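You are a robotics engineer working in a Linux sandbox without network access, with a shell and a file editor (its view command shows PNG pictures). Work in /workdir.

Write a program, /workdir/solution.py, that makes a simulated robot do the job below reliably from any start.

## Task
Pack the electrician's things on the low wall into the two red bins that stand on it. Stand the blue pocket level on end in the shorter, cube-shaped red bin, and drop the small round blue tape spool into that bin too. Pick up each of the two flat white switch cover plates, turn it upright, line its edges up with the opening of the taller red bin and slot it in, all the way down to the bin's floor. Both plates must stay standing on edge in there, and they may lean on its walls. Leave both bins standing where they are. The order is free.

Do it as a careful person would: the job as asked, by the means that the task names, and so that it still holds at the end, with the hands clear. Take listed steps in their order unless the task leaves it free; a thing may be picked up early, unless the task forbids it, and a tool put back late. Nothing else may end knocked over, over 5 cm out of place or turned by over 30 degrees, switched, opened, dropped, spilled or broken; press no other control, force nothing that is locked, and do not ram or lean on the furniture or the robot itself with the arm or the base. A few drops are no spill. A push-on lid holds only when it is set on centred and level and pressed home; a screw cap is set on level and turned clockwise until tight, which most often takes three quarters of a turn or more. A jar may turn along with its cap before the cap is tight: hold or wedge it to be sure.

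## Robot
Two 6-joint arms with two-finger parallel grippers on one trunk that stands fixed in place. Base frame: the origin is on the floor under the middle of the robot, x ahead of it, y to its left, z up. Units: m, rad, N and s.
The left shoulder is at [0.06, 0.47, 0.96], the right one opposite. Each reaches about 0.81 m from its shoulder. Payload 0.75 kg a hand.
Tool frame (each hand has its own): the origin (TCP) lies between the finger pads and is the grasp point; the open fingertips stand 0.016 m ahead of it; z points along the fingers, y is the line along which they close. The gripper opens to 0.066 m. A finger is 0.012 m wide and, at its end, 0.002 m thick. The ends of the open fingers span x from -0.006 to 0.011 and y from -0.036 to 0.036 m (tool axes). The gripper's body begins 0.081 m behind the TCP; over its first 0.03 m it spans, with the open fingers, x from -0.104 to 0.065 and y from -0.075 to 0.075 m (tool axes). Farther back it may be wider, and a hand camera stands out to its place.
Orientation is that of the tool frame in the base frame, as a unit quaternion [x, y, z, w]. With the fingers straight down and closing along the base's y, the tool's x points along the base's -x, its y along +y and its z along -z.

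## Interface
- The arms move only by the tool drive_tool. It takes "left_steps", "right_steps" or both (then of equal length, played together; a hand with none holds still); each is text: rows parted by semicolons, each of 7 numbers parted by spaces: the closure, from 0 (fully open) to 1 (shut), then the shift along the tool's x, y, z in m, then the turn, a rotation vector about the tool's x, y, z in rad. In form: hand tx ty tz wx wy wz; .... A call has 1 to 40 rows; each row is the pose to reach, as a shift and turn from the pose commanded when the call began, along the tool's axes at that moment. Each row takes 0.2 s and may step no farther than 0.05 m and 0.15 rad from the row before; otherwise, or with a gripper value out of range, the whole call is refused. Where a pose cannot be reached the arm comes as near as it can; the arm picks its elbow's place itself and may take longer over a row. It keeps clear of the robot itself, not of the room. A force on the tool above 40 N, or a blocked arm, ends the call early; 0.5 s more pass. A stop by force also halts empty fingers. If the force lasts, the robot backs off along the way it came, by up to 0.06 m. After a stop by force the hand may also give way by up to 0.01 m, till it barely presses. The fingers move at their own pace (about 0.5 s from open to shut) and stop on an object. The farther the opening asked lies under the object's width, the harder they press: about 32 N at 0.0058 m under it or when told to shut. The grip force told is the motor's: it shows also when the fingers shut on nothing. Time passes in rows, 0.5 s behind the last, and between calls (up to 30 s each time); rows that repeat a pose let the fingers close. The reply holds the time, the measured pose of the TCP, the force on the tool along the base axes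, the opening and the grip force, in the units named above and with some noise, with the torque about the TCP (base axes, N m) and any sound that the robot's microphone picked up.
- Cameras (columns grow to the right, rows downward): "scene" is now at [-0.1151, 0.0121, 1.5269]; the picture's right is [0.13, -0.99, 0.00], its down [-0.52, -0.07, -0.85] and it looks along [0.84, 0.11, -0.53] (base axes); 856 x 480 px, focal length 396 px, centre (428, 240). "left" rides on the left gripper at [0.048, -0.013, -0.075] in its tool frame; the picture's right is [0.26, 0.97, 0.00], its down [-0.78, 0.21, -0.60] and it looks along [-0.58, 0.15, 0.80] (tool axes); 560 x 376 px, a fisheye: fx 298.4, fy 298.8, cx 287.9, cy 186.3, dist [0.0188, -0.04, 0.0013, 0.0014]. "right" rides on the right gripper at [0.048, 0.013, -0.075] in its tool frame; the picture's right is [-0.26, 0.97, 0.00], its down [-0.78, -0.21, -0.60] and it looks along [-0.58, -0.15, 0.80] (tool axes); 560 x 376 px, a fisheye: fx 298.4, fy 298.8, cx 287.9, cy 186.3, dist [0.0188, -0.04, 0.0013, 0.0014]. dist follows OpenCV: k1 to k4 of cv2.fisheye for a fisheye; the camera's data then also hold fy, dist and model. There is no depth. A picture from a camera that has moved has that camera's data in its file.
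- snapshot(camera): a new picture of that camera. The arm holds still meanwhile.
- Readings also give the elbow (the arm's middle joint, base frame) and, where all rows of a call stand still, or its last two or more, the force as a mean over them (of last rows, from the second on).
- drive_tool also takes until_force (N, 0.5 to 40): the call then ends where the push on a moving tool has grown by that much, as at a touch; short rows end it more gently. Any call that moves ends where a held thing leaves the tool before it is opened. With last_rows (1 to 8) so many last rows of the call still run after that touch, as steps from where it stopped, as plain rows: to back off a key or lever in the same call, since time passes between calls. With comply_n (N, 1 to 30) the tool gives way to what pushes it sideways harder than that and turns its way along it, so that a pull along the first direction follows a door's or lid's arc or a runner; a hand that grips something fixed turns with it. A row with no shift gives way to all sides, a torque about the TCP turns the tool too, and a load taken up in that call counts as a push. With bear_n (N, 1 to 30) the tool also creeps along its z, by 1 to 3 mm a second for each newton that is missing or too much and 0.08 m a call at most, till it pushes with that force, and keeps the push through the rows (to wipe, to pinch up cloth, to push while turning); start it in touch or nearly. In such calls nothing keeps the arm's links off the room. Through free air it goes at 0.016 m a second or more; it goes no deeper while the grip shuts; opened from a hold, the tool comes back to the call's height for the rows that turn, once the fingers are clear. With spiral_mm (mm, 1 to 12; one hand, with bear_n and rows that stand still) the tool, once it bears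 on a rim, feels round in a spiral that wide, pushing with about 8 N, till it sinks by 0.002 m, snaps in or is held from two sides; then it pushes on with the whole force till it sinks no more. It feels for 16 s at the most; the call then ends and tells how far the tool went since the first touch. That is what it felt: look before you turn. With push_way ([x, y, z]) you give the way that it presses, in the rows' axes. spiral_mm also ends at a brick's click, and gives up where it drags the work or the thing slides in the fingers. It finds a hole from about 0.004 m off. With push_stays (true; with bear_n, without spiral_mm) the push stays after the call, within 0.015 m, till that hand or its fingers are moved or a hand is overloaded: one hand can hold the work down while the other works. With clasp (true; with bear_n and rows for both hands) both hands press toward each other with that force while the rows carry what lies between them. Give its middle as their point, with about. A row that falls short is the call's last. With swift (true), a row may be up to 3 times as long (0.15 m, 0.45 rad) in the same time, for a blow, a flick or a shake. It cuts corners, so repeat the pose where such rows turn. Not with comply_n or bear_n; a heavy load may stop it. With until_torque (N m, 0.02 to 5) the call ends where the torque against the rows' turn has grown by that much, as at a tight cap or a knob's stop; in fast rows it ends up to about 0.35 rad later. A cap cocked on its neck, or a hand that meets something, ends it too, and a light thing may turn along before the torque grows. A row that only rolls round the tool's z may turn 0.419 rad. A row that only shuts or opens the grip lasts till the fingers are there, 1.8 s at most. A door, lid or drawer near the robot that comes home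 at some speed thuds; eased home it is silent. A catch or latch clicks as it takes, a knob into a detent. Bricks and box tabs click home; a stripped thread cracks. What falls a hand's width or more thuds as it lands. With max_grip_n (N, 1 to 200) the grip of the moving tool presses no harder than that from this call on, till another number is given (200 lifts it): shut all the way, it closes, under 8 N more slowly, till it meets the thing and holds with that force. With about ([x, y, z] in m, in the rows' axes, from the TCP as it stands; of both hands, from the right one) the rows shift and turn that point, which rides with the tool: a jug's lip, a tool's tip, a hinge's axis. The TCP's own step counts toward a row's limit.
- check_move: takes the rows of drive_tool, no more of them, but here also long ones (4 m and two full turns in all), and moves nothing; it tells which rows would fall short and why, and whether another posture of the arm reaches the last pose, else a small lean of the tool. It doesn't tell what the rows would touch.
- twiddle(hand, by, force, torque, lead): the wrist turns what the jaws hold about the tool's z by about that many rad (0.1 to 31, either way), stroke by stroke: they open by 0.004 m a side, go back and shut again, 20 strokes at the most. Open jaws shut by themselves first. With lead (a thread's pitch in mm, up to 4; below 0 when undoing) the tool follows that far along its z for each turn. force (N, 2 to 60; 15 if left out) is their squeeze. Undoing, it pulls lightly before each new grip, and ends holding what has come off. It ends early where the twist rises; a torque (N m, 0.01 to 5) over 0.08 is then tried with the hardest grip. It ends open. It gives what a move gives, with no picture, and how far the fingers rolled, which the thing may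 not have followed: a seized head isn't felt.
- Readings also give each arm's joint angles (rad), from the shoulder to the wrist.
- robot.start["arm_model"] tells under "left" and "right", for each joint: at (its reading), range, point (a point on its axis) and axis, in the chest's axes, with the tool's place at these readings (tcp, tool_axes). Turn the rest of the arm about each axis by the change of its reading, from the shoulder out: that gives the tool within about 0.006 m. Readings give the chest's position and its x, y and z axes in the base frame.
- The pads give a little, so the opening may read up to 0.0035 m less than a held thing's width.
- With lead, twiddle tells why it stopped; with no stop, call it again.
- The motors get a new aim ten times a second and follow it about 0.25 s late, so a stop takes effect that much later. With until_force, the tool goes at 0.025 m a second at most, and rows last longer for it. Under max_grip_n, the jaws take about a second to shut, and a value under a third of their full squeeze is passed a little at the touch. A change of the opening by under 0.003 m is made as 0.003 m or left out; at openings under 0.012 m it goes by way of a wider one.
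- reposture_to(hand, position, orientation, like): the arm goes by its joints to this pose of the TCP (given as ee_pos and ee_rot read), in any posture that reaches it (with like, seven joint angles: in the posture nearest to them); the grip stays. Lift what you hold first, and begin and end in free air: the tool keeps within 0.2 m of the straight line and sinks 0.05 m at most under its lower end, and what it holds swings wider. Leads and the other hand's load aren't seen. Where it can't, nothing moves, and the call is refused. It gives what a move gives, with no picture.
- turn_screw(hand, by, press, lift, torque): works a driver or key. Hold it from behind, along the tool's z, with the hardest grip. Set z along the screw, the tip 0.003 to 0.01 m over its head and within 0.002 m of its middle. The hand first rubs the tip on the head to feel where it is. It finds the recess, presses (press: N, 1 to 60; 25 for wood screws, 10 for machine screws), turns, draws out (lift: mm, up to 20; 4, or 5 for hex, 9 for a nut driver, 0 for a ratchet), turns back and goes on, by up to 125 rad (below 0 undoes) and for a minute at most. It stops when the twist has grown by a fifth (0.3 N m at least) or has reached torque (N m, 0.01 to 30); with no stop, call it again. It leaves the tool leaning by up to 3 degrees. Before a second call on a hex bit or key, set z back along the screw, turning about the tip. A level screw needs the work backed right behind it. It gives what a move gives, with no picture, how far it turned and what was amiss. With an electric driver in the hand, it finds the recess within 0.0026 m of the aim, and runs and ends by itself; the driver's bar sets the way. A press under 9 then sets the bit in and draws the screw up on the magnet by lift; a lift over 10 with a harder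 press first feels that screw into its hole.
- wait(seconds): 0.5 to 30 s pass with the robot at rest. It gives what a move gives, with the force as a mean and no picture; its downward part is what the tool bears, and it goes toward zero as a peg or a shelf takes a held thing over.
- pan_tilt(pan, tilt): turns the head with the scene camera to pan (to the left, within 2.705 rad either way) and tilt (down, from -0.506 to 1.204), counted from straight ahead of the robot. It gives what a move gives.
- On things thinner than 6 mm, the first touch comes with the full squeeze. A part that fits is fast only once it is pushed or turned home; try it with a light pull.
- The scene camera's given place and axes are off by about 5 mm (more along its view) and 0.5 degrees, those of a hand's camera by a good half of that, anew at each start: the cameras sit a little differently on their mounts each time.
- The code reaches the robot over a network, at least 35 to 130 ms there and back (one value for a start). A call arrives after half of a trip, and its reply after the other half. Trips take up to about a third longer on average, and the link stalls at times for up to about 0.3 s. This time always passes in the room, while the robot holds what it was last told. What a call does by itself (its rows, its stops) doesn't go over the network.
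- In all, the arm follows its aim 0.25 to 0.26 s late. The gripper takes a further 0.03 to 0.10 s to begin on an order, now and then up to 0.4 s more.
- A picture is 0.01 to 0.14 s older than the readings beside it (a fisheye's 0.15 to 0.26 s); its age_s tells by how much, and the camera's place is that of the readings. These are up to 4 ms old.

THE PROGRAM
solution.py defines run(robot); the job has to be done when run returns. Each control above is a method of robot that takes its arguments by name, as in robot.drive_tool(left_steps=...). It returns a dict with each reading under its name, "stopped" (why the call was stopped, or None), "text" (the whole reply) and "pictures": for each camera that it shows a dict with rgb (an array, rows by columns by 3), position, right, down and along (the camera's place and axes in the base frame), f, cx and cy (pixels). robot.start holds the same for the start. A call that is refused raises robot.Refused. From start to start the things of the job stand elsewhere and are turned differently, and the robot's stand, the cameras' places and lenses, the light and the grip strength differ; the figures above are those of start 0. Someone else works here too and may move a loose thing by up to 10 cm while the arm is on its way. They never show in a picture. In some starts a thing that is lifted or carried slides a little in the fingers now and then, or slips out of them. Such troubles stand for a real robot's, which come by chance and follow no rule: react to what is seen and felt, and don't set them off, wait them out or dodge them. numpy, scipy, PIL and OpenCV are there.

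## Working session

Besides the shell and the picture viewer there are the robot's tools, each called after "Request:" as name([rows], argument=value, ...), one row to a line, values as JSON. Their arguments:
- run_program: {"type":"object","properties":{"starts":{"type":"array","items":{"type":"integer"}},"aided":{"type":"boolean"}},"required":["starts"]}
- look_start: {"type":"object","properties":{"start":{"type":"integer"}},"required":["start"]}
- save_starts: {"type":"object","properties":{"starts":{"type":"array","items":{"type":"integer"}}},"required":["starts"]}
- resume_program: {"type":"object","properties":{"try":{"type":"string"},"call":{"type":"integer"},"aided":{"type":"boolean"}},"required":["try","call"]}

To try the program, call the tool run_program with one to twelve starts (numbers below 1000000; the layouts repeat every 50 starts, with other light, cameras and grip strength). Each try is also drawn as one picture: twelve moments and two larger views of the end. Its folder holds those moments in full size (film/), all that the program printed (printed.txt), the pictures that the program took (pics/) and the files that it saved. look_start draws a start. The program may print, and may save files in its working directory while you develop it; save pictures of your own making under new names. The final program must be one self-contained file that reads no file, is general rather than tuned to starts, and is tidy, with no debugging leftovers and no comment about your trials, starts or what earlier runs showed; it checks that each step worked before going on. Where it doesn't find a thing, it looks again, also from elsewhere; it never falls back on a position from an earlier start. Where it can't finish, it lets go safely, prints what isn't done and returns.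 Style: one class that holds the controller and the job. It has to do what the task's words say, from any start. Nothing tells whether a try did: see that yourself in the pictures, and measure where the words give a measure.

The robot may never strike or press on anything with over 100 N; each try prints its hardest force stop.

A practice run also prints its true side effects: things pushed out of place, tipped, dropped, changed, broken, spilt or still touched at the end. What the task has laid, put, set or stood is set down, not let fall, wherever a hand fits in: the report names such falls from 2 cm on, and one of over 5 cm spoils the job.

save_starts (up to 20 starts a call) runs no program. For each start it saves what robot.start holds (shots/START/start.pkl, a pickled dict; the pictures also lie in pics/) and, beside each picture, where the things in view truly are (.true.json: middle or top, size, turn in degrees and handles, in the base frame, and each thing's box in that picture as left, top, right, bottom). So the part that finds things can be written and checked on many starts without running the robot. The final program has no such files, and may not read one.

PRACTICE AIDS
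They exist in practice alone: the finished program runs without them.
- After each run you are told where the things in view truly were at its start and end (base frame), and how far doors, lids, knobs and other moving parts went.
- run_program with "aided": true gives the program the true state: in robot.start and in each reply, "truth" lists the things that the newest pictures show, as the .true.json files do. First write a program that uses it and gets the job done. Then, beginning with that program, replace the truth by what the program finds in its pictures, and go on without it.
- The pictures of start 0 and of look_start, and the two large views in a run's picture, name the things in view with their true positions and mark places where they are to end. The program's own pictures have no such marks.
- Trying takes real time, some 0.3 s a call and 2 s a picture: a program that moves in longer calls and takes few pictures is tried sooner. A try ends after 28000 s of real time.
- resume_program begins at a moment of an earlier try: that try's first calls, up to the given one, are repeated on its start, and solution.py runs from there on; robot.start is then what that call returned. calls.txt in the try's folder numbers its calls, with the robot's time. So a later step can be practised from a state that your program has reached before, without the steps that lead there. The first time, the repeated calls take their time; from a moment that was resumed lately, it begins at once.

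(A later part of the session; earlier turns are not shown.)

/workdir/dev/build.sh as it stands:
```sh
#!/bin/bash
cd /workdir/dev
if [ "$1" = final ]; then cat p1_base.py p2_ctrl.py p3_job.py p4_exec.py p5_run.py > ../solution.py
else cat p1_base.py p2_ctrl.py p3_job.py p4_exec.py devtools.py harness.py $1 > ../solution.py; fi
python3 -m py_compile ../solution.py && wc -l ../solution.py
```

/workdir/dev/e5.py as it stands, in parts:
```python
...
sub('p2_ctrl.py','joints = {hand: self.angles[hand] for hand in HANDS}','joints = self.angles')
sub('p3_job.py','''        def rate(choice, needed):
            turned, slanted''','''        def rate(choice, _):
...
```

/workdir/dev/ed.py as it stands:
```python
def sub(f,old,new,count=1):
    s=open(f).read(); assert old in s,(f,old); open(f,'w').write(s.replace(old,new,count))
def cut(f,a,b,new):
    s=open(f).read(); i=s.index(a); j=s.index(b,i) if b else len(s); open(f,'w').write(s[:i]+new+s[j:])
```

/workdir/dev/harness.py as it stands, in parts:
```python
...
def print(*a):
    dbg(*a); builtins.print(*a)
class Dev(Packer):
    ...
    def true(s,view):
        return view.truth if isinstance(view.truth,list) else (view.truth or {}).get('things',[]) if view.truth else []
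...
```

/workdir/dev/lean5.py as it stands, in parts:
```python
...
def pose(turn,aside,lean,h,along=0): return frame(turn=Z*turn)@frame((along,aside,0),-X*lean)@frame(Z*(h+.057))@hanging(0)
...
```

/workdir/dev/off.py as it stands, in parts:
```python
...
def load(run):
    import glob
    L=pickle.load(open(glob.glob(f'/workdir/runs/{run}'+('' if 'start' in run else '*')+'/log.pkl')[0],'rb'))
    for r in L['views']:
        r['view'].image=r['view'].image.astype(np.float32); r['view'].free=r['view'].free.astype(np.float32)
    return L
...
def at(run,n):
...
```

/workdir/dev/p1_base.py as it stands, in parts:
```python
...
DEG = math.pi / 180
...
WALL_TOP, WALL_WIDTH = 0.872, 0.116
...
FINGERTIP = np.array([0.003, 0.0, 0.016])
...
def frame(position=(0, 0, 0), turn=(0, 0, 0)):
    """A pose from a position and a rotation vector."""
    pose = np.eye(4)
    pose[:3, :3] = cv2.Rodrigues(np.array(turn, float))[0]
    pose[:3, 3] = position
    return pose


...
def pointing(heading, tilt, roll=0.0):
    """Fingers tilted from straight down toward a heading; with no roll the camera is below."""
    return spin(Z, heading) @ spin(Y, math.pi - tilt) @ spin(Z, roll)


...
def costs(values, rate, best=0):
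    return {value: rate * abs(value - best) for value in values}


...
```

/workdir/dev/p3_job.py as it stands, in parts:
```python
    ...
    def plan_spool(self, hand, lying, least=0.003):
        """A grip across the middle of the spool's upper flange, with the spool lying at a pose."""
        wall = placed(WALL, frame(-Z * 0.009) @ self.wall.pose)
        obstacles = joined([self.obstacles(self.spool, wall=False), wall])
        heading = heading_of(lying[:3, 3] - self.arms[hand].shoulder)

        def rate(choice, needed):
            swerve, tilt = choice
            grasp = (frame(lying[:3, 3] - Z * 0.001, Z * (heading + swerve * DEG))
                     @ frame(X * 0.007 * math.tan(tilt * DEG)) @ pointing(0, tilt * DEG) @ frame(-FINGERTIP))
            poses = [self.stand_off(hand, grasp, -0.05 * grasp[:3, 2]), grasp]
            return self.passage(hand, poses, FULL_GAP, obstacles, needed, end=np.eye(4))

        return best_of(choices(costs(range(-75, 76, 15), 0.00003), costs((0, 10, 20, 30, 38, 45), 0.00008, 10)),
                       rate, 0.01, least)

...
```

View /workdir/runs/038_start30/film.png

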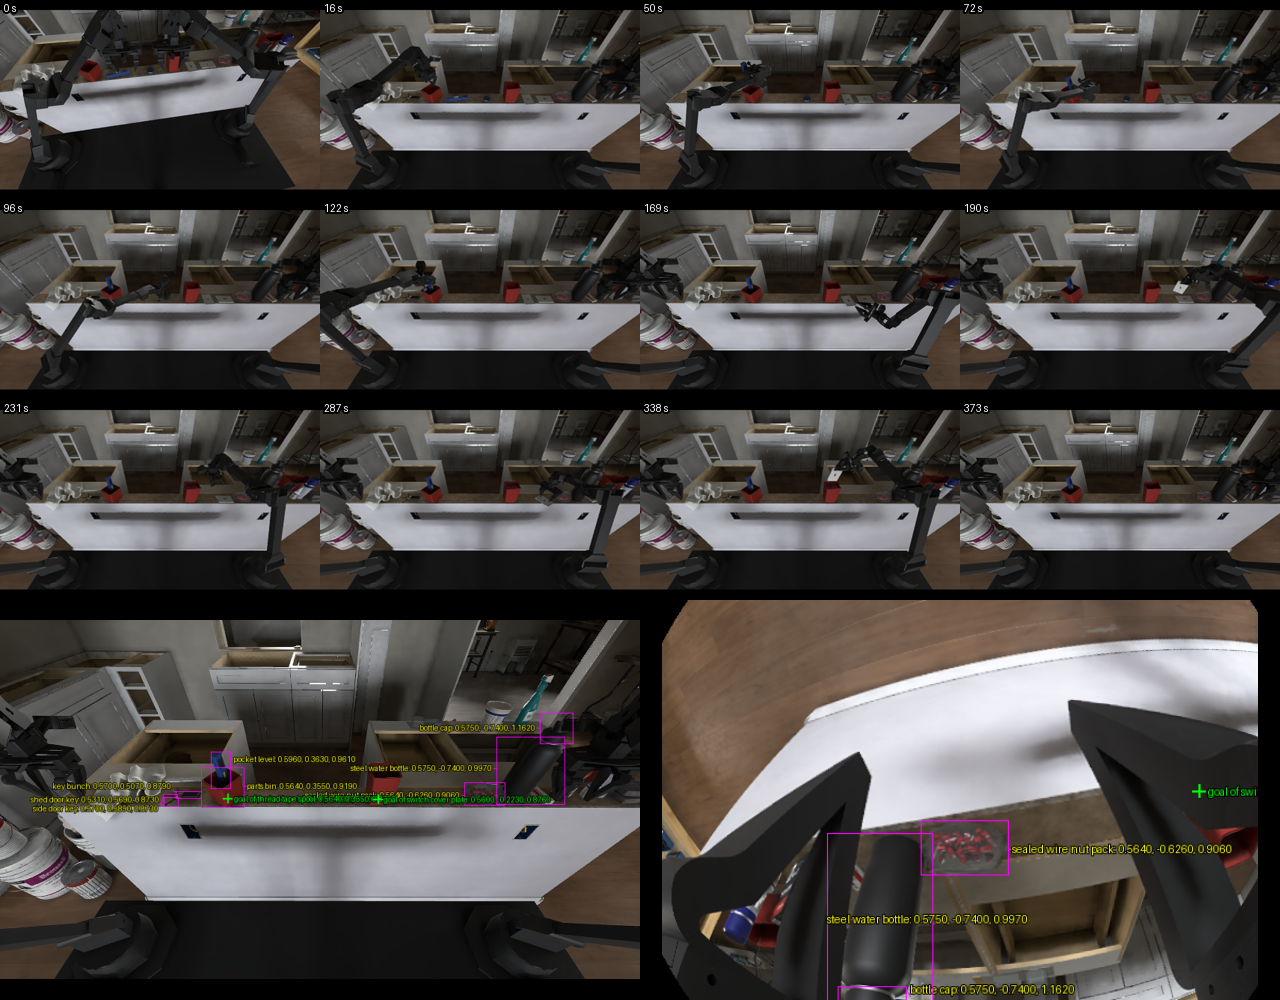

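```bash
cd /workdir/runs; for s in 30 31 37 39; do echo == $s; cat 038_start$s/printed.txt | uniq -c | head -20; ls 038_start$s/pics/*.png | tail -8 | xargs -n1 basename | tr '\n' ' '; ls 038_start$s/film; done
```

```text
== 30
      1 The first plate is in its bin, but has come to lean by over 30 degrees.
290_scene.png 294_scene.png 303_right.png 311_right.png 313_scene.png 317_right.png 321_right.png 333_right.png 00_0s.png
01_16s.png
02_50s.png
03_72s.png
04_96s.png
05_122s.png
06_169s.png
07_190s.png
08_231s.png
09_287s.png
10_338s.png
11_373s.png
== 31
301_scene.png 307_scene.png 316_right.png 322_right.png 325_scene.png 329_right.png 333_right.png 343_right.png 00_0s.png
01_17s.png
02_55s.png
03_72s.png
04_95s.png
05_135s.png
06_170s.png
07_218s.png
08_257s.png
09_323s.png
10_361s.png
11_387s.png
== 37
     10 Setback: the right hand finds no way to reach the spool
      1 Not done: the spool isn't packed.
305_right.png 309_right.png 322_right.png 330_scene.png 334_scene.png 338_scene.png 342_scene.png 346_scene.png 00_0s.png
01_32s.png
02_63s.png
03_100s.png
04_125s.png
05_155s.png
06_218s.png
07_291s.png
08_319s.png
09_367s.png
10_378s.png
11_387s.png
== 39
      1 Setback: the left arm was stopped: stopped in row 6 (left hand): the held thing left the tool; the commanded pose is now the measured one
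      1 Setback: a path is out of the right arm's reach
423_right.png 432_scene.png 438_right.png 445_right.png 447_scene.png 451_right.png 455_right.png 466_right.png 00_0s.png
01_33s.png
02_65s.png
03_96s.png
04_136s.png
05_191s.png
06_269s.png
07_327s.png
08_419s.png
09_430s.png
10_474s.png
11_520s.png
```

```bash
cd /workdir/runs; cat > /workdir/dev/last.py <<'E'
import sys,glob,cv2,numpy as np,os
tiles=[]
for r in sys.argv[1:]:
    r,_,ns=r.partition(':')
    fs=sorted(glob.glob(f'/workdir/runs/{r}/pics/*_right.png'))
    sel=[f for f in fs if os.path.basename(f)[:3] in ns.split(',')] if ns else fs[-1:]
    for f in sel:
        im=cv2.imread(f); c=im[88:288,180:380]; c=cv2.resize(c,None,fx=2,fy=2,interpolation=cv2.INTER_CUBIC)
        c=(255*(c/255.)**0.6).astype(np.uint8)
        cv2.putText(c,r[-7:]+' '+os.path.basename(f)[:3],(4,16),0,0.55,(0,255,0),1); tiles.append(c)
while len(tiles)%3: tiles.append(tiles[0]*0)
cv2.imwrite('/tmp/a.png',np.vstack([np.hstack(tiles[i:i+3]) for i in range(0,len(tiles),3)]))
E
ls 038_start30/pics/*right.png | xargs -n1 basename | tr '\n' ' '; python3 /workdir/dev/last.py 038_start30 038_start31 038_start39 038_start32 038_start33 038_start34
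```

```text
000_right.png 009_right.png 135_right.png 139_right.png 145_right.png 148_right.png 151_right.png 156_right.png 164_right.png 183_right.png 191_right.png 197_right.png 201_right.png 214_right.png 219_right.png 222_right.png 225_right.png 230_right.png 234_right.png 237_right.png 240_right.png 245_right.png 249_right.png 253_right.png 256_right.png 260_right.png 263_right.png 267_right.png 270_right.png 274_right.png 282_right.png 303_right.png 311_right.png 317_right.png 321_right.png 333_right.png 
```

View /tmp/a.png

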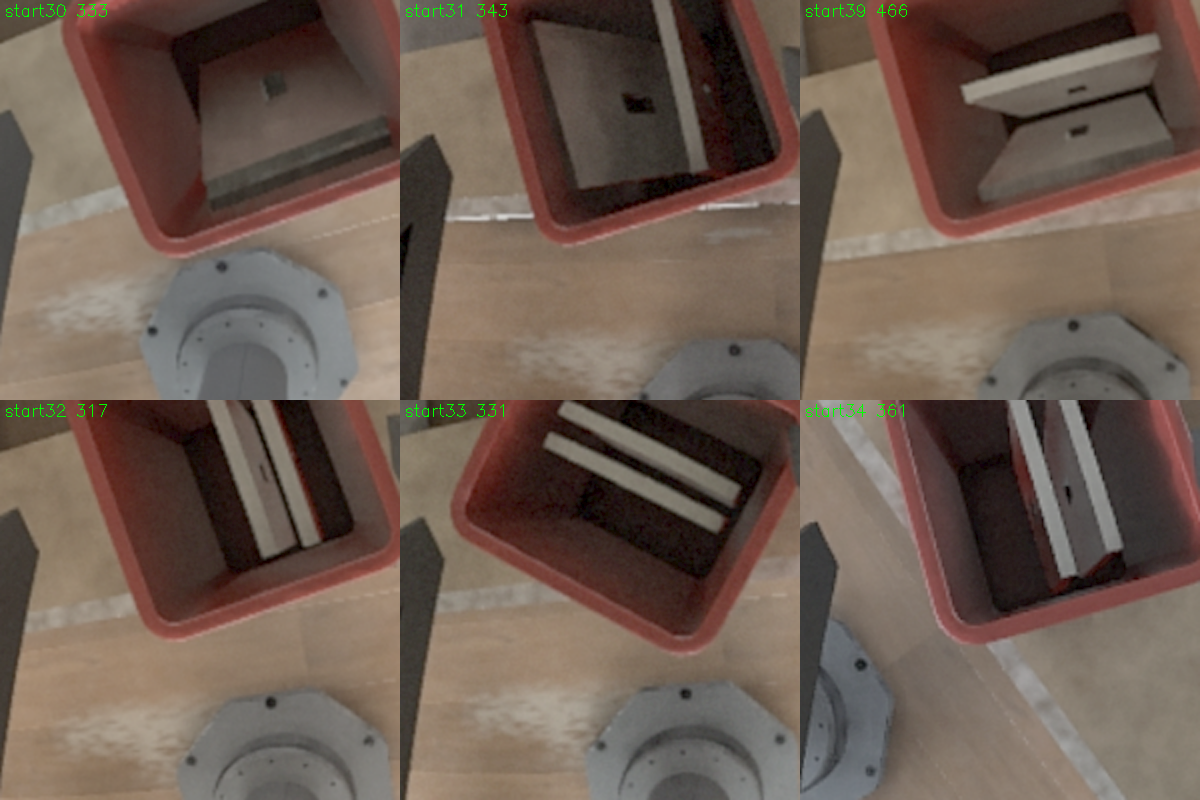

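```bash
cd /workdir/runs; cat > /workdir/dev/full.py <<'E'
import sys,glob,cv2,numpy as np,os
tiles=[]
for r in sys.argv[1:]:
    r,_,ns=r.partition(':')
    for n in ns.split(','):
        f=glob.glob(f'/workdir/runs/{r}/pics/{int(n):03d}_*.png')[0]
        im=cv2.imread(f); c=cv2.resize(im,(560,376),interpolation=cv2.INTER_AREA)
        c=(255*(c/255.)**0.6).astype(np.uint8)
        cv2.putText(c,r[-7:]+' '+os.path.basename(f)[:-4],(4,16),0,0.55,(0,255,0),1); tiles.append(c)
while len(tiles)%2: tiles.append(tiles[0]*0)
cv2.imwrite('/tmp/a.png',np.vstack([np.hstack(tiles[i:i+2]) for i in range(0,len(tiles),2)]))
E
python3 /workdir/dev/full.py 038_start30:197,201,214,317,321,333; cat /workdir/dev/x4.py; cat /workdir/dev/sum.sh
```

```text
def experiment(P): P.work()
#!/bin/bash
# slotting outcomes of runs
for d in "$@"; do echo "== $(basename $d)"; grep -E "TRUTH.*switch|SLOTTED|Setback|SHOWN|DISTRUST|RECONS|STOP|REFUSED|Trace|Error" $d/debug.txt | sed "s/'switch c', //g; s/('tall par'/(bin/; s/  */ /g" | uniq | head -${N:-14} | cut -c1-${W:-150}; done
```

View /tmp/a.png

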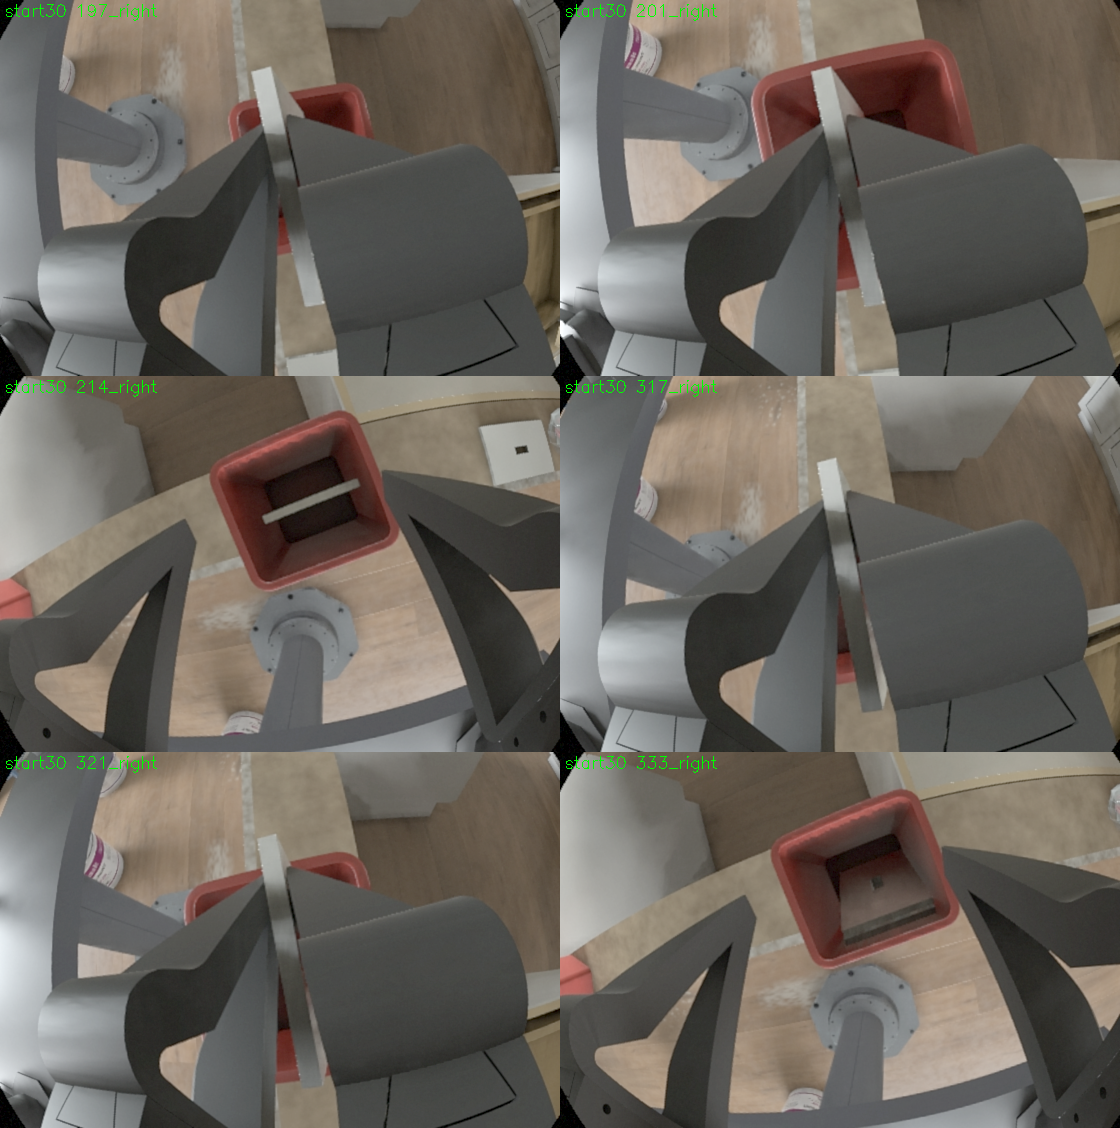

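```bash
cd /workdir/dev; ./build.sh x4.py; cat harness.py | head -120
```

```text
2140 ../solution.py

VERBOSE=False
import builtins
_LOG=open('debug.txt','w')
def dbg(*a):
    builtins.print(*a,file=_LOG); _LOG.flush()
def print(*a):
    dbg(*a); builtins.print(*a)
class Dev(Packer):
    def __init__(s,robot):
        super().__init__(robot); s.log=[]; s.n=0; s.calls=0; s.truth=None; s.t0=time.time(); s.views=[]
    def order(s,control,**a):
        try: r=super().order(control,**a)
        except s.robot.Refused as e:
            s.calls+=1; dbg('   REFUSED',s.calls,control,str(e)[:200]); raise
        s.calls+=1
        if 'truth' in r and control=='snapshot': s.truth=r['truth']
        if control!='snapshot':
            s.log.append(dict(n=s.calls,control=control,args=a,reply={k:v for k,v in r.items() if k not in('pictures','truth')},
              goal={h:s.arms[h].goal.copy() for h in HANDS},ways={h:s.arms[h].ways.copy() for h in HANDS},trim={h:s.arms[h].trim.copy() for h in HANDS},held={h:bool(s.held(h)) for h in HANDS}))
            if r.get('stopped'): dbg('   STOP',s.calls,r['stopped'])
            if 'sound' in r.get('text','').lower() or 'thud' in r.get('text',''): dbg('   SOUND',s.calls,[l for l in r['text'].split('\n') if 'sound' in l.lower() or 'thud' in l])
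        return r
    def take(s,camera):
        v=super().take(camera); s.n+=1; v.n=s.n; v.truth=s.truth
        s.views.append(dict(n=s.n,view=Record(**{**v.__dict__,'image':v.image.astype(np.float16),'free':v.free.astype(np.float16)}),state=s.state.copy(),cov=s.covariance.copy(),things={k:(None if t.pose is None else t.pose.copy(),t.holder) for k,t in s.things.items()},
            extra={k:dict(packed=t.packed,inside=t.inside,stand=t.stand) for k,t in s.things.items()},reading={k:v for k,v in s.reading.items() if k not in('pictures','truth')}))
        return v
    def fit(s,view,only=None):
        r=super().fit(view,only); s.last=r; return r
    def absorb(s,view):
        super().absorb(view); r=s.last
        cv2.imwrite('v%02d_%s.jpg'%(view.n,view.camera),overlay(s,view,r.report,1.3),[1,88])
        cmp={n:(d,y) for n,d,y,k,t in compare(s,s.true(view))}
        dbg(' v%02d c%d %s sur %.0f'%(view.n,s.calls,view.camera,r.surprise),' '.join('%s %.2f/%d%s;'%(n[:4],q.worst,q.shown,' (%.0f,%.0f,%.0f,%.0f°)'%(*cmp[n][0],cmp[n][1]) if n in cmp else '') for n,q in r.report.items() if q.shown>3))
        return view
    def true(s,view):
        return view.truth if isinstance(view.truth,list) else (view.truth or {}).get('things',[]) if view.truth else []
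    def peer(s,h,vessel):
        r=super().peer(h,vessel)
        tr=[k for k in s.true(r.view) if 'centre' in k and k['name'] in TRUE_NAME.values() and np.linalg.norm(k['centre'][:2]-vessel.pose[:2,3])<.06]
        dbg('   TRUTH v%d'%r.view.n,[(k['name'][:8],tuple(float(x) for x in np.round(k['centre'],3)),k.get('yaw')) for k in tr])
        s.inside=r
        return r
    def find_slotted(s,inside,plate):
        super().find_slotted(inside,plate); T=plate.inside
        tr=[carried(inverse(s.tall.pose),np.array(k['centre'])-np.array(b['centre'])+s.tall.pose[:3,3]) for k in s.true(inside.view) if 'plate' in k['name'] and k['centre'][2]>.9 for b in s.true(inside.view) if b['name']=='tall parts bin' and 'centre' in b]
        dbg('   SLOTTED',plate.name,'planned',np.round(np.array(plate.stand)*[1/DEG,1e3]),'est',np.round(T[:3,3]*1e3),'lean %.0f'%(slant_of(T)/DEG),'true',*[np.round(t*1e3) for t in tr])
    def choose(s,v,t,poses,spread):
        r=super().choose(v,t,poses,spread)
        if t.holder and len(poses)>20: dbg('   SHOWN v%d %.2f/%.2f/%d'%(v.n,r.match,r.worst,r.shown))
        if t.packed: dbg('   LEVEL of %d match %.2f worst %.2f shown %d lean %.0f'%(len(poses),r.match,r.worst,r.shown,math.acos(min(1,abs(r.pose[2,0])))/DEG))
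        return r
    def pack_spool(s):
        s.inside=None
        try: super().pack_spool()
        finally:
            if s.inside: dbg('   SPOOL blue %.3f'%np.mean(s.inside.free&(tinge("blue",cv2.blur(s.inside.rgb,(3,3)))>0)))
    def follow(s,h,poses,speed=.08):
        super().follow(h,poses,speed)
        if VERBOSE: s.err(h,'c%d'%s.calls)
    def reconsider(s,v,t,m):
        p=t.pose; r=super().reconsider(v,t,m)
        dbg('   RECONSIDER v%d'%v.n,t.name,'%.2f/%.2f/%d'%(m.match,m.worst,m.shown),r,'moved %.0f mm %.0f°'%(apart(p,t.pose)[0]*1e3,apart(p,t.pose)[1]/DEG))
        return r
    def route(s,h,a,b):
        r=super().route(h,a,b)
        if s.held(h): dbg('   ROUTE',[tuple(int(x) for x in carried(s.tool_at(h,q),s.held(h).pose[:3,3])*1e3) for q in [a]+r])
        return r
    def stroke(s,h,p,hold,press):
        a=p.pose; r=super().stroke(h,p,hold,press); dbg('   STROKE press %.0f turned %.0f short %.0f'%(press*1e3,apart(a,p.pose)[1]/DEG,r/DEG)); return r
    def distrust(s,h):
        dbg('   DISTRUST',h); super().distrust(h)
    def release(s,h,g):
        s.err(h,'release'); return super().release(h,g)
    def set_gap(s,h,g,**o):
        super().set_gap(h,g,**o); dbg('   c%d gap %.3f -> %.4f'%(s.calls,g,s.reading[h+'_finger_gap']))
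    def arrive(s,h,mk,*th,**o):
        def m():
            t=time.time(); p=mk(); dbg('  PLAN',th[0].name,'%.1fs'%(time.time()-t),p and ('cl %.4f'%p.clearance,np.round(p.q,2),np.round(np.array(p.stand)*[1/DEG,1e3]) if hasattr(p,'stand') else '','drop %.0f'%((p.path[-1][2,3]+.0065)*1e3) if hasattr(p,'stand') else '','hold %.0f'%(heading_of(p.hold[:3,2])/DEG) if hasattr(p,'stand') else '')); return p
        return super().arrive(h,m,*th,**o)
    def err(s,h,tag=''):
        a=s.tool(h); b=s.tool_at(h,s.arms[h].goal)
        dbg('   %s %s at %s err %s %.1f° F %s gap %.4f'%(tag,h,np.round(a[:3,3],4),np.round((a-b)[:3,3]*1e3,1),apart(a,b)[1]/DEG,s.reading[h+'_contact_force'],s.reading[h+'_finger_gap']))
    def dump(s):
        pickle.dump(dict(log=s.log,views=s.views,start={k:v for k,v in s.robot.start.items() if k not in('pictures','truth')}),open('log.pkl','wb'))
        print('calls',s.calls,'pictures',s.n,'real %.0f s'%(time.time()-s.t0),'sim',s.reading['time_s'])
        dbg('offsets',np.round(s.state[18:30]/DEG,1))

def run(robot):
    P=Dev(robot)
    try: experiment(P)
    except Exception: print(traceback.format_exc())
    P.dump()
```

Request:
run_program(starts=[30,37], aided=true)

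```text
start 30: the program ran to its end; ended at 375 s after 297 calls; force stops 0; side effects: none; picture: runs/039_start30/film.png
truly, at the start (base frame, m): pocket level middle [0.557, 0.18, 0.883], turned 100.0 degrees; thread tape spool middle [0.553, -0.05, 0.878], turned -22.0 degrees; switch cover plate middle [0.556, -0.365, 0.875], turned -178.0 degrees; switch cover plate middle [0.56, -0.497, 0.875], turned -90.0 degrees; tall parts bin middle [0.561, -0.223, 0.939], turned -85.0 degrees
truly, at the end (base frame, m): pocket level middle [0.595, 0.362, 0.961], turned 20.0 degrees; parts bin top [0.565, 0.355, 0.876], turned 148.0 degrees; thread tape spool middle [0.542, 0.35, 0.882], turned 26.0 degrees; switch cover plate middle [0.559, -0.228, 0.933], turned 44.0 degrees; tall parts bin top [0.561, -0.223, 0.876], turned -85.0 degrees; switch cover plate middle [0.573, -0.221, 0.933], turned 158.0 degrees; bottle cap middle [0.575, -0.74, 1.162], turned -90.0 degrees; shed door key middle [0.531, 0.569, 0.873], turned to -0.0 degrees (shut -22.0, open 22.0); steel water bottle middle [0.575, -0.74, 0.997], turned -90.0 degrees; sealed wire nut pack middle [0.564, -0.626, 0.906], turned -100.0 degrees; key bunch middle [0.57, 0.507, 0.879], turned -90.0 degrees; side door key middle [0.57, 0.589, 0.873], turned to 0.0 degrees (shut -22.0, open 22.0); parts bin middle [0.565, 0.355, 0.919], turned 148.0 degrees
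truly, parts that move: shed door key turns from -22 (shut) to 22 (open) degrees: -0 at the start, -0 to -0 on the way, -0 at the end; side door key turns from -22 (shut) to 22 (open) degrees: 0 at the start, 0 to 0 on the way, 0 at the end; front door key turns from -22 (shut) to 22 (open) degrees: 0 at the start, 0 to 0 on the way, 0 at the end
calls 297 pictures 65 real 328 s sim 375.1

start 37: the program ran to its end; ended at 406 s after 317 calls; force stops 2, the hardest at 40 N; side effects: none; picture: runs/039_start37/film.png
truly, at the start (base frame, m): pocket level middle [0.569, 0.186, 0.883], turned 74.0 degrees; thread tape spool middle [0.595, -0.03, 0.878], turned -50.0 degrees; switch cover plate middle [0.565, -0.363, 0.875], turned 29.0 degrees; switch cover plate middle [0.56, -0.497, 0.875], turned -90.0 degrees; tall parts bin middle [0.562, -0.132, 0.939], turned -9.0 degrees; shed door key middle [0.531, 0.569, 0.873], turned to -0.0 degrees (shut -22.0, open 22.0); side door key middle [0.57, 0.589, 0.873], turned to 0.0 degrees (shut -22.0, open 22.0); key bunch middle [0.57, 0.507, 0.879], turned -90.0 degrees
truly, at the end (base frame, m): pocket level middle [0.608, 0.367, 0.961], turned -20.0 degrees; parts bin top [0.577, 0.383, 0.876], turned 106.0 degrees; thread tape spool middle [0.569, 0.389, 0.882], turned -35.0 degrees; switch cover plate middle [0.558, -0.133, 0.933], turned -136.0 degrees; tall parts bin top [0.562, -0.132, 0.876], turned -9.0 degrees; switch cover plate middle [0.564, -0.118, 0.933], turned 98.0 degrees; bottle cap middle [0.575, -0.74, 1.162], turned -90.0 degrees; shed door key middle [0.531, 0.569, 0.873], turned to -0.0 degrees (shut -22.0, open 22.0); steel water bottle middle [0.575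, -0.74, 0.997], turned -90.0 degrees; sealed wire nut pack middle [0.564, -0.626, 0.906], turned -100.0 degrees; key bunch middle [0.57, 0.507, 0.879], turned -90.0 degrees; side door key middle [0.57, 0.589, 0.873], turned to 0.0 degrees (shut -22.0, open 22.0); parts bin middle [0.577, 0.383, 0.919], turned 106.0 degrees
truly, parts that move: shed door key turns from -22 (shut) to 22 (open) degrees: -0 at the start, -0 to -0 on the way, -0 at the end; side door key turns from -22 (shut) to 22 (open) degrees: 0 at the start, 0 to 0 on the way, 0 at the end; front door key turns from -22 (shut) to 22 (open) degrees: 0 at the start, 0 to 0 on the way, 0 at the end
Setback: the right hand finds no way to reach the spool
Setback: the left arm was stopped: stopped (left hand): the force on the tool passed its limit at 40 N (the readings are from after the stop); the commanded pose is now the measured one
calls 317 pictures 65 real 350 s sim 405.6
```

```bash
cd /workdir/runs; grep -n -B14 -A32 "finds no way" 039_start37/debug.txt | cut -c1-220; grep SLOTTED 039_start3*/debug.txt
```

```text
14- v10 c41 left sur 0 cube 0.99/32 (5,0,0,-0°); leve 0.78/101 (6,0,-7,27°);
15- v11 c43 scene sur 1 wall 0.97/42; tall 0.71/62; cube 0.93/31 (5,0,0,-0°); spoo 0.90/24 (7,-2,0,0°); firs 0.93/34 (4,-7,-0,0°); seco 0.79/37 (5,-4,-0,0°);
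16- v12 c47 left sur 1 cube 0.99/31 (5,0,0,-0°); leve 0.78/96 (6,-0,-6,12°);
17- v13 c50 left sur 0 cube 0.99/29 (5,0,0,-0°); leve 0.74/74 (6,-0,-6,15°);
18-   release left at [0.5987 0.3634 0.9983] err [-0.6 -2.   6.3] 0.9° F [0.9, -1.3, 7.6] gap 0.0313
19-   c58 gap 0.052 -> 0.0513
20-   c60 gap 0.066 -> 0.0660
21- v14 c65 left sur 6 cube 0.97/113 (6,3,0,-0°); leve 0.62/64 (4,3,-0,15°); spoo 0.82/28 (9,0,0,0°);
22-   TRUTH v14 [('pocket l', (0.608, 0.367, 0.961), -14.0), ('parts bi', (0.577, 0.383, 0.919), 106.0)]
23-   LEVEL of 1 match 0.83 worst 0.82 shown 65 lean 2
24-   c70 gap 0.066 -> 0.0660
25- v15 c73 right sur 11 wall 0.99/39; tall 0.97/146 (6,0,1,0°); spoo 0.96/21 (8,1,0,0°); seco 0.88/55 (6,-0,-0,-0°);
26- v16 c76 right sur 2 tall 0.91/126 (6,0,1,0°); spoo 0.96/39 (7,1,0,0°); seco 0.96/54 (6,-0,-0,-0°);
27-  PLAN spool 0.0s None
28:Setback: the right hand finds no way to reach the spool
29- v17 c83 scene sur 1 wall 0.97/43; tall 0.71/62; cube 0.88/47 (6,3,0,-0°); leve 0.80/26 (6,3,-1,42°); spoo 0.85/24 (8,1,0,0°); firs 0.91/34 (5,-3,-0,0°); seco 0.82/37 (6,-0,-0,-0°);
30-  PLAN spool 0.0s ('cl 0.0103', array([ 0.75,  0.85,  0.89, -0.01,  0.67, -0.02]), '', '', '')
31- v18 c87 left sur 10 wall 0.97/8; tall 0.96/94 (7,0,1,0°); spoo 0.73/103 (8,1,0,0°);
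32- v19 c90 left sur 2 tall 0.92/77 (7,0,1,0°); spoo 0.67/125 (8,1,0,0°);
33- v20 c93 left sur 3 tall 0.99/41 (8,0,1,0°); spoo 0.77/122 (8,0,0,0°);
34-   c94 gap 0.000 -> 0.0503
35-   c95 gap 0.000 -> 0.0500
36-   STOP 96 stopped in row 4 (left hand): the force on the tool passed its limit at 40 N (the readings are from after the stop); the commanded pose is now the measured one
37-   STOP 98 stopped (left hand): the force on the tool passed its limit at 40 N (the readings are from after the stop); the commanded pose is now the measured one
38-Setback: the left arm was stopped: stopped (left hand): the force on the tool passed its limit at 40 N (the readings are from after the stop); the commanded pose is now the measured one
39- v21 c103 scene sur 0 wall 0.95/29; tall 0.71/62 (8,0,1,0°); cube 0.92/18 (7,3,1,-0°); leve 0.76/25 (7,2,-1,2°); firs 0.91/34 (6,-3,-0,0°); seco 0.81/37 (7,-1,-0,0°);
40-  PLAN cube bin 0.9s ('cl 0.0061', array([ 0.14,  0.47,  1.07,  0.03,  1.47, -0.3 ]), '', '', '')
41-   ROUTE [(604, -29, 921), (511, 392, 1032), (571, 392, 1002)]
42- v22 c107 left sur 9 cube 0.79/71 (6,2,0,0°); leve 0.59/85 (7,2,-1,2°); spoo 0.86/83 (5,2,2,0°);
43-  PLAN cube bin 0.8s ('cl 0.0060', array([ 0.14,  0.47,  1.07,  0.04,  1.47, -0.31]), '', '', '')
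44-   ROUTE [(572, 394, 1000), (570, 391, 1002)]
45- v23 c110 left sur 2 cube 0.79/74 (6,3,1,0°); leve 0.66/87 (8,2,-1,2°); spoo 0.87/84 (5,2,1,0°);
46- v24 c114 left sur 3 cube 0.92/69 (5,3,1,0°); leve 0.44/95 (8,2,-1,2°); spoo 0.89/88 (4,2,2,0°);
47-   release left at [0.5717 0.3926 0.9839] err [0.2 0.9 1.8] 0.3° F [4.0, -1.5, 5.8] gap 0.0500
48-   c116 gap 0.060 -> 0.0600
49-   c120 gap 0.066 -> 0.0660
50- v25 c126 left sur 13 tall 0.74/17; cube 0.96/114 (6,2,1,0°); leve 0.73/73 (7,1,-1,8°);
51-   TRUTH v25 [('pocket l', (0.608, 0.367, 0.961), -20.0), ('thread t', (0.569, 0.389, 0.882), -35.0), ('parts bi', (0.577, 0.383, 0.919), 106.0)]
52-   LEVEL of 1 match 0.82 worst 0.81 shown 74 lean 2
53-   SPOOL blue 0.127
54-  PLAN second plate 0.2s ('cl 0.0125', array([ 0.24,  0.63,  1.06, -0.08,  1.47,  1.25]), '', '', '')
55- v26 c132 right sur 4 firs 0.98/85 (6,-1,-0,-0°); seco 0.99/107 (7,-1,-0,0°);
56- v27 c135 right sur 1 firs 0.99/87 (6,-1,-0,-0°); seco 0.99/101 (7,-1,-0,0°);
57- v28 c138 right sur 1 firs 0.99/84 (6,-1,-0,-0°); seco 0.97/101 (7,-1,-0,0°);
58- v29 c142 right sur 1 firs 0.97/129 (6,-1,-0,-0°); seco 1.00/108 (7,-0,-0,-1°);
59-   STROKE press 6 turned 19 short 0
60-  PLAN second plate 0.0s ('cl 0.0095', array([ 0.74,  0.44,  2.43,  0.99, -1.43, -1.83]), '', '', '')
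039_start30/debug.txt:   SLOTTED second plate planned [0. 3.] est [ 0.  3. -6.] lean 0 true [-5.  2. -6.]
039_start30/debug.txt:   SLOTTED first plate planned [  0. -10.] est [  0. -13.  -6.] lean 0 true [-5.  2. -6.] [  1. -12.  -6.]
039_start37/debug.txt:   SLOTTED second plate planned [180.  -3.] est [ 0.  0. -6.] lean 0 true [ 4.  2. -6.]
039_start37/debug.txt:   SLOTTED first plate planned [180.  12.] est [ -0. -14.  -6.] lean 0 true [ 4.  2. -6.] [  0. -14.  -6.]
```

```bash
cd /workdir/dev; cat > t70.py <<'E'
import json,glob,numpy as np
rows=[]
for s in range(50):
    fs=glob.glob(f'/workdir/shots/{s}/pics/*.true.json')
    d={}
    for f in fs:
        t=json.load(open(f)); t=t if isinstance(t,list) else t.get('things',[])
        for k in t:
            if 'centre' in k: d[k['name']+(str(round(k['centre'][1],1)) if 'plate' in k['name'] else '')]=(k['centre'],k.get('yaw'))
    if not d: continue
    def g(n): return ' '.join('%6.3f'%x for x in d[n][0][:2])+' %5.0f'%d[n][1] if n in d else ' '*19
    print(s,'|',g('thread tape spool'),'|',g('tall parts bin'),'|',g('pocket level'),'|',g('parts bin'))
E
python3 t70.py
```

```text
0 |  0.554 -0.022   -22 |  0.572 -0.140   105 |  0.590  0.247    66 |                    
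1 |  0.590 -0.067   108 |  0.573 -0.187   114 |  0.556  0.208  -121 |                    
2 |  0.569  0.048   177 |  0.561 -0.180   -25 |  0.589  0.236  -106 |  0.570  0.420   -90
3 |  0.541  0.019    45 |  0.556 -0.091    22 |  0.576  0.231    65 |  0.568  0.413     9
4 |  0.598 -0.091    -3 |  0.570 -0.250   -90 |  0.590  0.138   106 |                    
5 |  0.562  0.087    61 |  0.571 -0.123   -64 |  0.570  0.271   -87 |                    
6 |  0.552  0.081   -26 |                     |  0.580  0.259   -92 |                    
7 |  0.547 -0.023     6 |  0.552 -0.171   -82 |  0.557  0.135    55 |                    
8 |  0.599  0.097   -99 |  0.561 -0.069   -19 |  0.575  0.280    72 |  0.558  0.443   -87
9 |  0.545 -0.028   140 |  0.572 -0.144   -19 |  0.589  0.232   -78 |                    
10 |  0.550  0.095   -77 |  0.579 -0.154   -94 |  0.586  0.260   -78 |                    
11 |  0.577  0.033     3 |  0.580 -0.070  -102 |  0.575  0.204    60 |                    
12 |  0.583  0.106  -150 |  0.569 -0.069   -57 |  0.573  0.269   -59 |                    
13 |  0.561  0.002   -40 |  0.575 -0.171   158 |  0.582  0.254    78 |  0.570  0.420   -90
14 |  0.567  0.096   119 |  0.569 -0.055   121 |  0.590  0.243  -108 |  0.574  0.444   -93
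15 |  0.596  0.027  -145 |  0.589 -0.130   -90 |  0.572  0.197   -88 |                    
16 |  0.594 -0.019  -150 |  0.569 -0.126    19 |  0.562  0.230  -130 |                    
17 |  0.546 -0.070  -155 |  0.586 -0.189   179 |  0.576  0.192  -130 |                    
18 |  0.540  0.078   -79 |  0.559 -0.105   168 |  0.545  0.228   -75 |                    
19 |  0.535 -0.034  -168 |  0.559 -0.169   156 |  0.529  0.223    87 |                    
20 |  0.567  0.056  -144 |  0.563 -0.102   -78 |  0.556  0.284   -93 |                    
21 |  0.539  0.053   -75 |  0.563 -0.175  -137 |  0.566  0.233    93 |  0.570  0.420   -90
22 |  0.574  0.037   -86 |  0.566 -0.138   109 |  0.555  0.202    58 |                    
23 |  0.560 -0.038  -164 |  0.554 -0.196    78 |  0.575  0.262   106 |                    
24 |  0.592  0.050   126 |  0.562 -0.181  -149 |  0.588  0.228   -96 |                    
25 |  0.539  0.116   -95 |  0.573 -0.192  -145 |  0.560  0.247   -82 |                    
26 |  0.548  0.081   180 |  0.577 -0.085   152 |  0.567  0.225   -36 |  0.558  0.366  -162
27 |  0.599  0.137  -150 |  0.579 -0.007  -128 |  0.535  0.306   -83 |                    
28 |  0.583  0.144   174 |  0.586  0.027   -80 |  0.568  0.386  -141 |                    
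29 |  0.581  0.120   -47 |  0.564 -0.014   134 |  0.568  0.273  -133 |                    
```

```bash
cd /workdir/dev; cat > t71.py <<'E'
from off import *
import time
L=load('039_start37'); P,v=at(L,16); P.state[18:30]=0
print('wall',P.wall.pose[0,3], 'reach',P.arms['left'].upper+P.arms['left'].fore,P.arms['left'].palm)
x0=P.wall.pose[0,3]
for gap,yaw in ((0.102,0),(0.115,30),(0.13,0),(0.16,0)):
    print('gap',gap,'yaw',yaw)
    for dx in (0.026,0.045,0.065,0.08,0.09,0.1):
        row=''
        for y in np.arange(-0.16,0.03,0.02):
            P.tall.pose=frame((x0+0.055,y-gap,WALL_TOP+0.0675),Z*yaw*DEG)
            P.spool.pose=frame((x0+dx,y,WALL_TOP+0.0065))
            for k,p in enumerate(P.plates): p.pose=frame((x0+.055,-0.42-0.1*k,WALL_TOP+0.003))
            a=P.plan_spool('left',P.spool.pose); b=P.plan_spool('right',P.spool.pose)
            f=lambda a:'%2.0f/%2.0f'%(a.clearance*1e3,math.acos(-a.poses[-1][2,2])/DEG) if a else '  -  '
            row+=' %s %s|'%(f(a),'R' if b else ' ')
        print('%.3f'%dx,row)
print('     ',''.join('  %6.2f |'%y for y in np.arange(-0.16,0.03,0.02)))
E
python3 t71.py
```

```text
wall 0.5182246760362669 reach 0.6058781833308667 0.19966537005700308
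gap 0.102 yaw 0
0.026    -   R|   -   R|   -   R|   -   R| 10/45 R|  9/45 R| 10/45 R| 11/38  | 11/30  | 10/30  |
0.045    -   R|   -   R|   -   R|   -   R|   -   R| 10/45 R| 10/45  | 11/38  | 11/38  | 11/30  |
0.065    -   R|   -   R|   -   R|   -   R|   -   R|   -    | 10/45  | 10/45  | 11/38  | 11/38  |
0.080    -   R|   -   R|   -   R|   -   R|   -    |   -    |   -    | 10/45  | 10/45  | 11/38  |
0.090    -   R|   -   R|   -   R|   -    |   -    |   -    |   -    | 10/45  | 10/45  | 10/45  |
0.100    -   R|   -   R|   -    |   -    |   -    |   -    |   -    |   -    | 10/45  | 10/45  |
gap 0.115 yaw 30
0.026    -   R|   -   R|   -   R|   -   R| 10/45 R|  9/45 R| 10/45 R| 11/38 R| 11/30 R| 10/30 R|
0.045    -   R|   -   R|   -   R|   -   R|   -   R| 10/45 R| 10/45 R| 11/38 R| 11/38  | 11/30  |
0.065    -   R|   -   R|   -   R|   -   R|   -   R|   -   R| 10/45 R| 10/45  | 11/38  | 11/38  |
0.080    -   R|   -   R|   -   R|   -   R|   -   R|   -   R|   -    | 10/45  | 10/45  | 11/38  |
0.090    -   R|   -   R|   -   R|   -   R|   -    |   -    |   -    | 10/45  | 10/45  | 10/45  |
0.100    -   R|   -   R|   -    |   -    |   -    |   -    |   -    |   -    | 10/45  | 10/45  |
gap 0.13 yaw 0
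0.026    -   R|   -   R|   -   R|   -   R| 10/45 R|  9/45 R| 10/45 R| 11/38 R| 11/30 R| 10/30  |
0.045    -   R|   -   R|   -   R|   -   R|   -   R| 10/45 R| 10/45 R| 11/38 R| 11/38  | 11/30  |
0.065    -   R|   -   R|   -   R|   -   R|   -   R|   -   R| 10/45 R| 10/45  | 11/38  | 11/38  |
0.080    -   R|   -   R|   -   R|   -   R|   -   R|   -   R|   -    | 10/45  | 10/45  | 11/38  |
0.090    -   R|   -   R|   -   R|   -   R|   -   R|   -   R|   -    | 10/45  | 10/45  | 10/45  |
0.100    -   R|   -   R|   -   R|   -   R|   -   R|   -    |   -    |   -    | 10/45  | 10/45  |
gap 0.16 yaw 0
0.026    -   R|   -   R|   -   R|   -   R| 10/45 R|  9/45 R| 10/45 R| 11/38 R| 11/30 R| 10/30 R|
0.045    -   R|   -   R|   -   R|   -   R|   -   R| 10/45 R| 10/45 R| 11/38 R| 11/38 R| 11/30 R|
0.065    -   R|   -   R|   -   R|   -   R|   -   R|   -   R| 10/45 R| 10/45 R| 11/38 R| 11/38  |
0.080    -   R|   -   R|   -   R|   -   R|   -   R|   -   R|   -   R| 10/45 R| 10/45 R| 11/38  |
0.090    -   R|   -   R|   -   R|   -   R|   -   R|   -   R|   -   R| 10/45 R| 10/45  | 10/45  |
0.100    -   R|   -   R|   -   R|   -   R|   -   R|   -   R|   -   R|   -    | 10/45  | 10/45  |
         -0.16 |   -0.14 |   -0.12 |   -0.10 |   -0.08 |   -0.06 |   -0.04 |   -0.02 |   -0.00 |    0.02 |
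```

```bash
cd /workdir/dev; cp p3_job.py bak/p3_job_c9.py; cp p4_exec.py bak/p4_exec_c9.py; cp p2_ctrl.py bak/p2_ctrl_c9.py; python3 - <<'E'
from ed import *
sub('p3_job.py','''            swerve, tilt = choice
            grasp = (frame(lying[:3, 3] - Z * 0.001, Z * (heading + swerve * DEG))
                     @ frame(X * 0.007 * math.tan(tilt * DEG)) @ pointing(0, tilt * DEG) @ frame(-FINGERTIP))''','''            swerve, tilt, roll = choice
            grasp = (frame(lying[:3, 3] - Z * 0.001, Z * (heading + swerve * DEG))
                     @ frame(X * 0.007 * math.tan(tilt * DEG)) @ pointing(0, tilt * DEG, roll * DEG) @ frame(-FINGERTIP))''')
sub('p3_job.py','''costs((0, 10, 20, 30, 38, 45), 0.00008, 10)),
                       rate, 0.01, least)''','''costs((0, 10, 20, 30, 38, 45, 52, 58, 64), 0.00008, 10), {0: 0, 180: 0.003}),
                       rate, 0.01, least)''')
E
sed -i "s|f=lambda a:.*|f=lambda a:'%2.0f/%2.0f%s'%(a.clearance*1e3,math.acos(-a.poses[-1][2,2])/DEG,'^' if a.poses[-1][2,0]>0 else ' ') if a else '  -   '|; s|for gap,yaw in .*|for gap,yaw in ((0.102,0),(0.115,30)):|" t71.py; python3 t71.py
```

```text
wall 0.5182246760362669 reach 0.6058781833308667 0.19966537005700308
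gap 0.102 yaw 0
0.026    -    R|   -    R|  9/58  R|  9/58  R| 10/52  R| 10/52  R| 10/45  R| 11/38  R| 11/30  R| 10/30  R|
0.045    -    R|   -    R|   -    R|  9/58  R| 10/52  R| 10/52  R| 10/45  R| 11/38  R| 11/38   | 11/30   |
0.065    -    R|   -    R|   -    R|   -    R|  8/58  R| 10/52  R| 10/52  R| 10/45  R| 11/38   | 11/38   |
0.080    -    R|   -    R|   -    R|   -    R|   -     | 10/52   | 10/52   | 10/52   | 10/45   | 11/38   |
0.090    -    R|   -    R|   -    R|   -    R|   -     |  7/58   |  9/52   | 10/52   | 10/45   | 10/45   |
0.100    -    R|   -    R|   -    R|   -     |   -     |   -     |  9/58   | 10/52   | 10/52   | 10/45   |
gap 0.115 yaw 30
0.026    -    R|   -    R|  9/58  R|  9/58  R| 10/52  R| 10/52  R| 10/45  R| 11/38  R| 11/30  R| 10/30  R|
0.045    -    R|   -    R|   -    R|  9/58  R| 10/52  R| 10/52  R| 10/45  R| 11/38  R| 11/38  R| 11/30  R|
0.065    -    R|   -    R|   -    R|   -    R|  8/58  R| 10/52  R| 10/52  R| 10/45  R| 11/38  R| 11/38   |
0.080    -    R|   -    R|   -    R|   -    R|   -    R| 10/52  R| 10/52  R| 10/52  R| 10/45   | 11/38   |
0.090    -    R|   -    R|   -    R|   -    R|   -    R|  7/58  R|  9/52  R| 10/52   | 10/45   | 10/45   |
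0.100    -    R|   -    R|   -    R|   -    R|   -    R|   -    R|  9/58  R| 10/52   | 10/52   | 10/45   |
         -0.16 |   -0.14 |   -0.12 |   -0.10 |   -0.08 |   -0.06 |   -0.04 |   -0.02 |   -0.00 |    0.02 |
```

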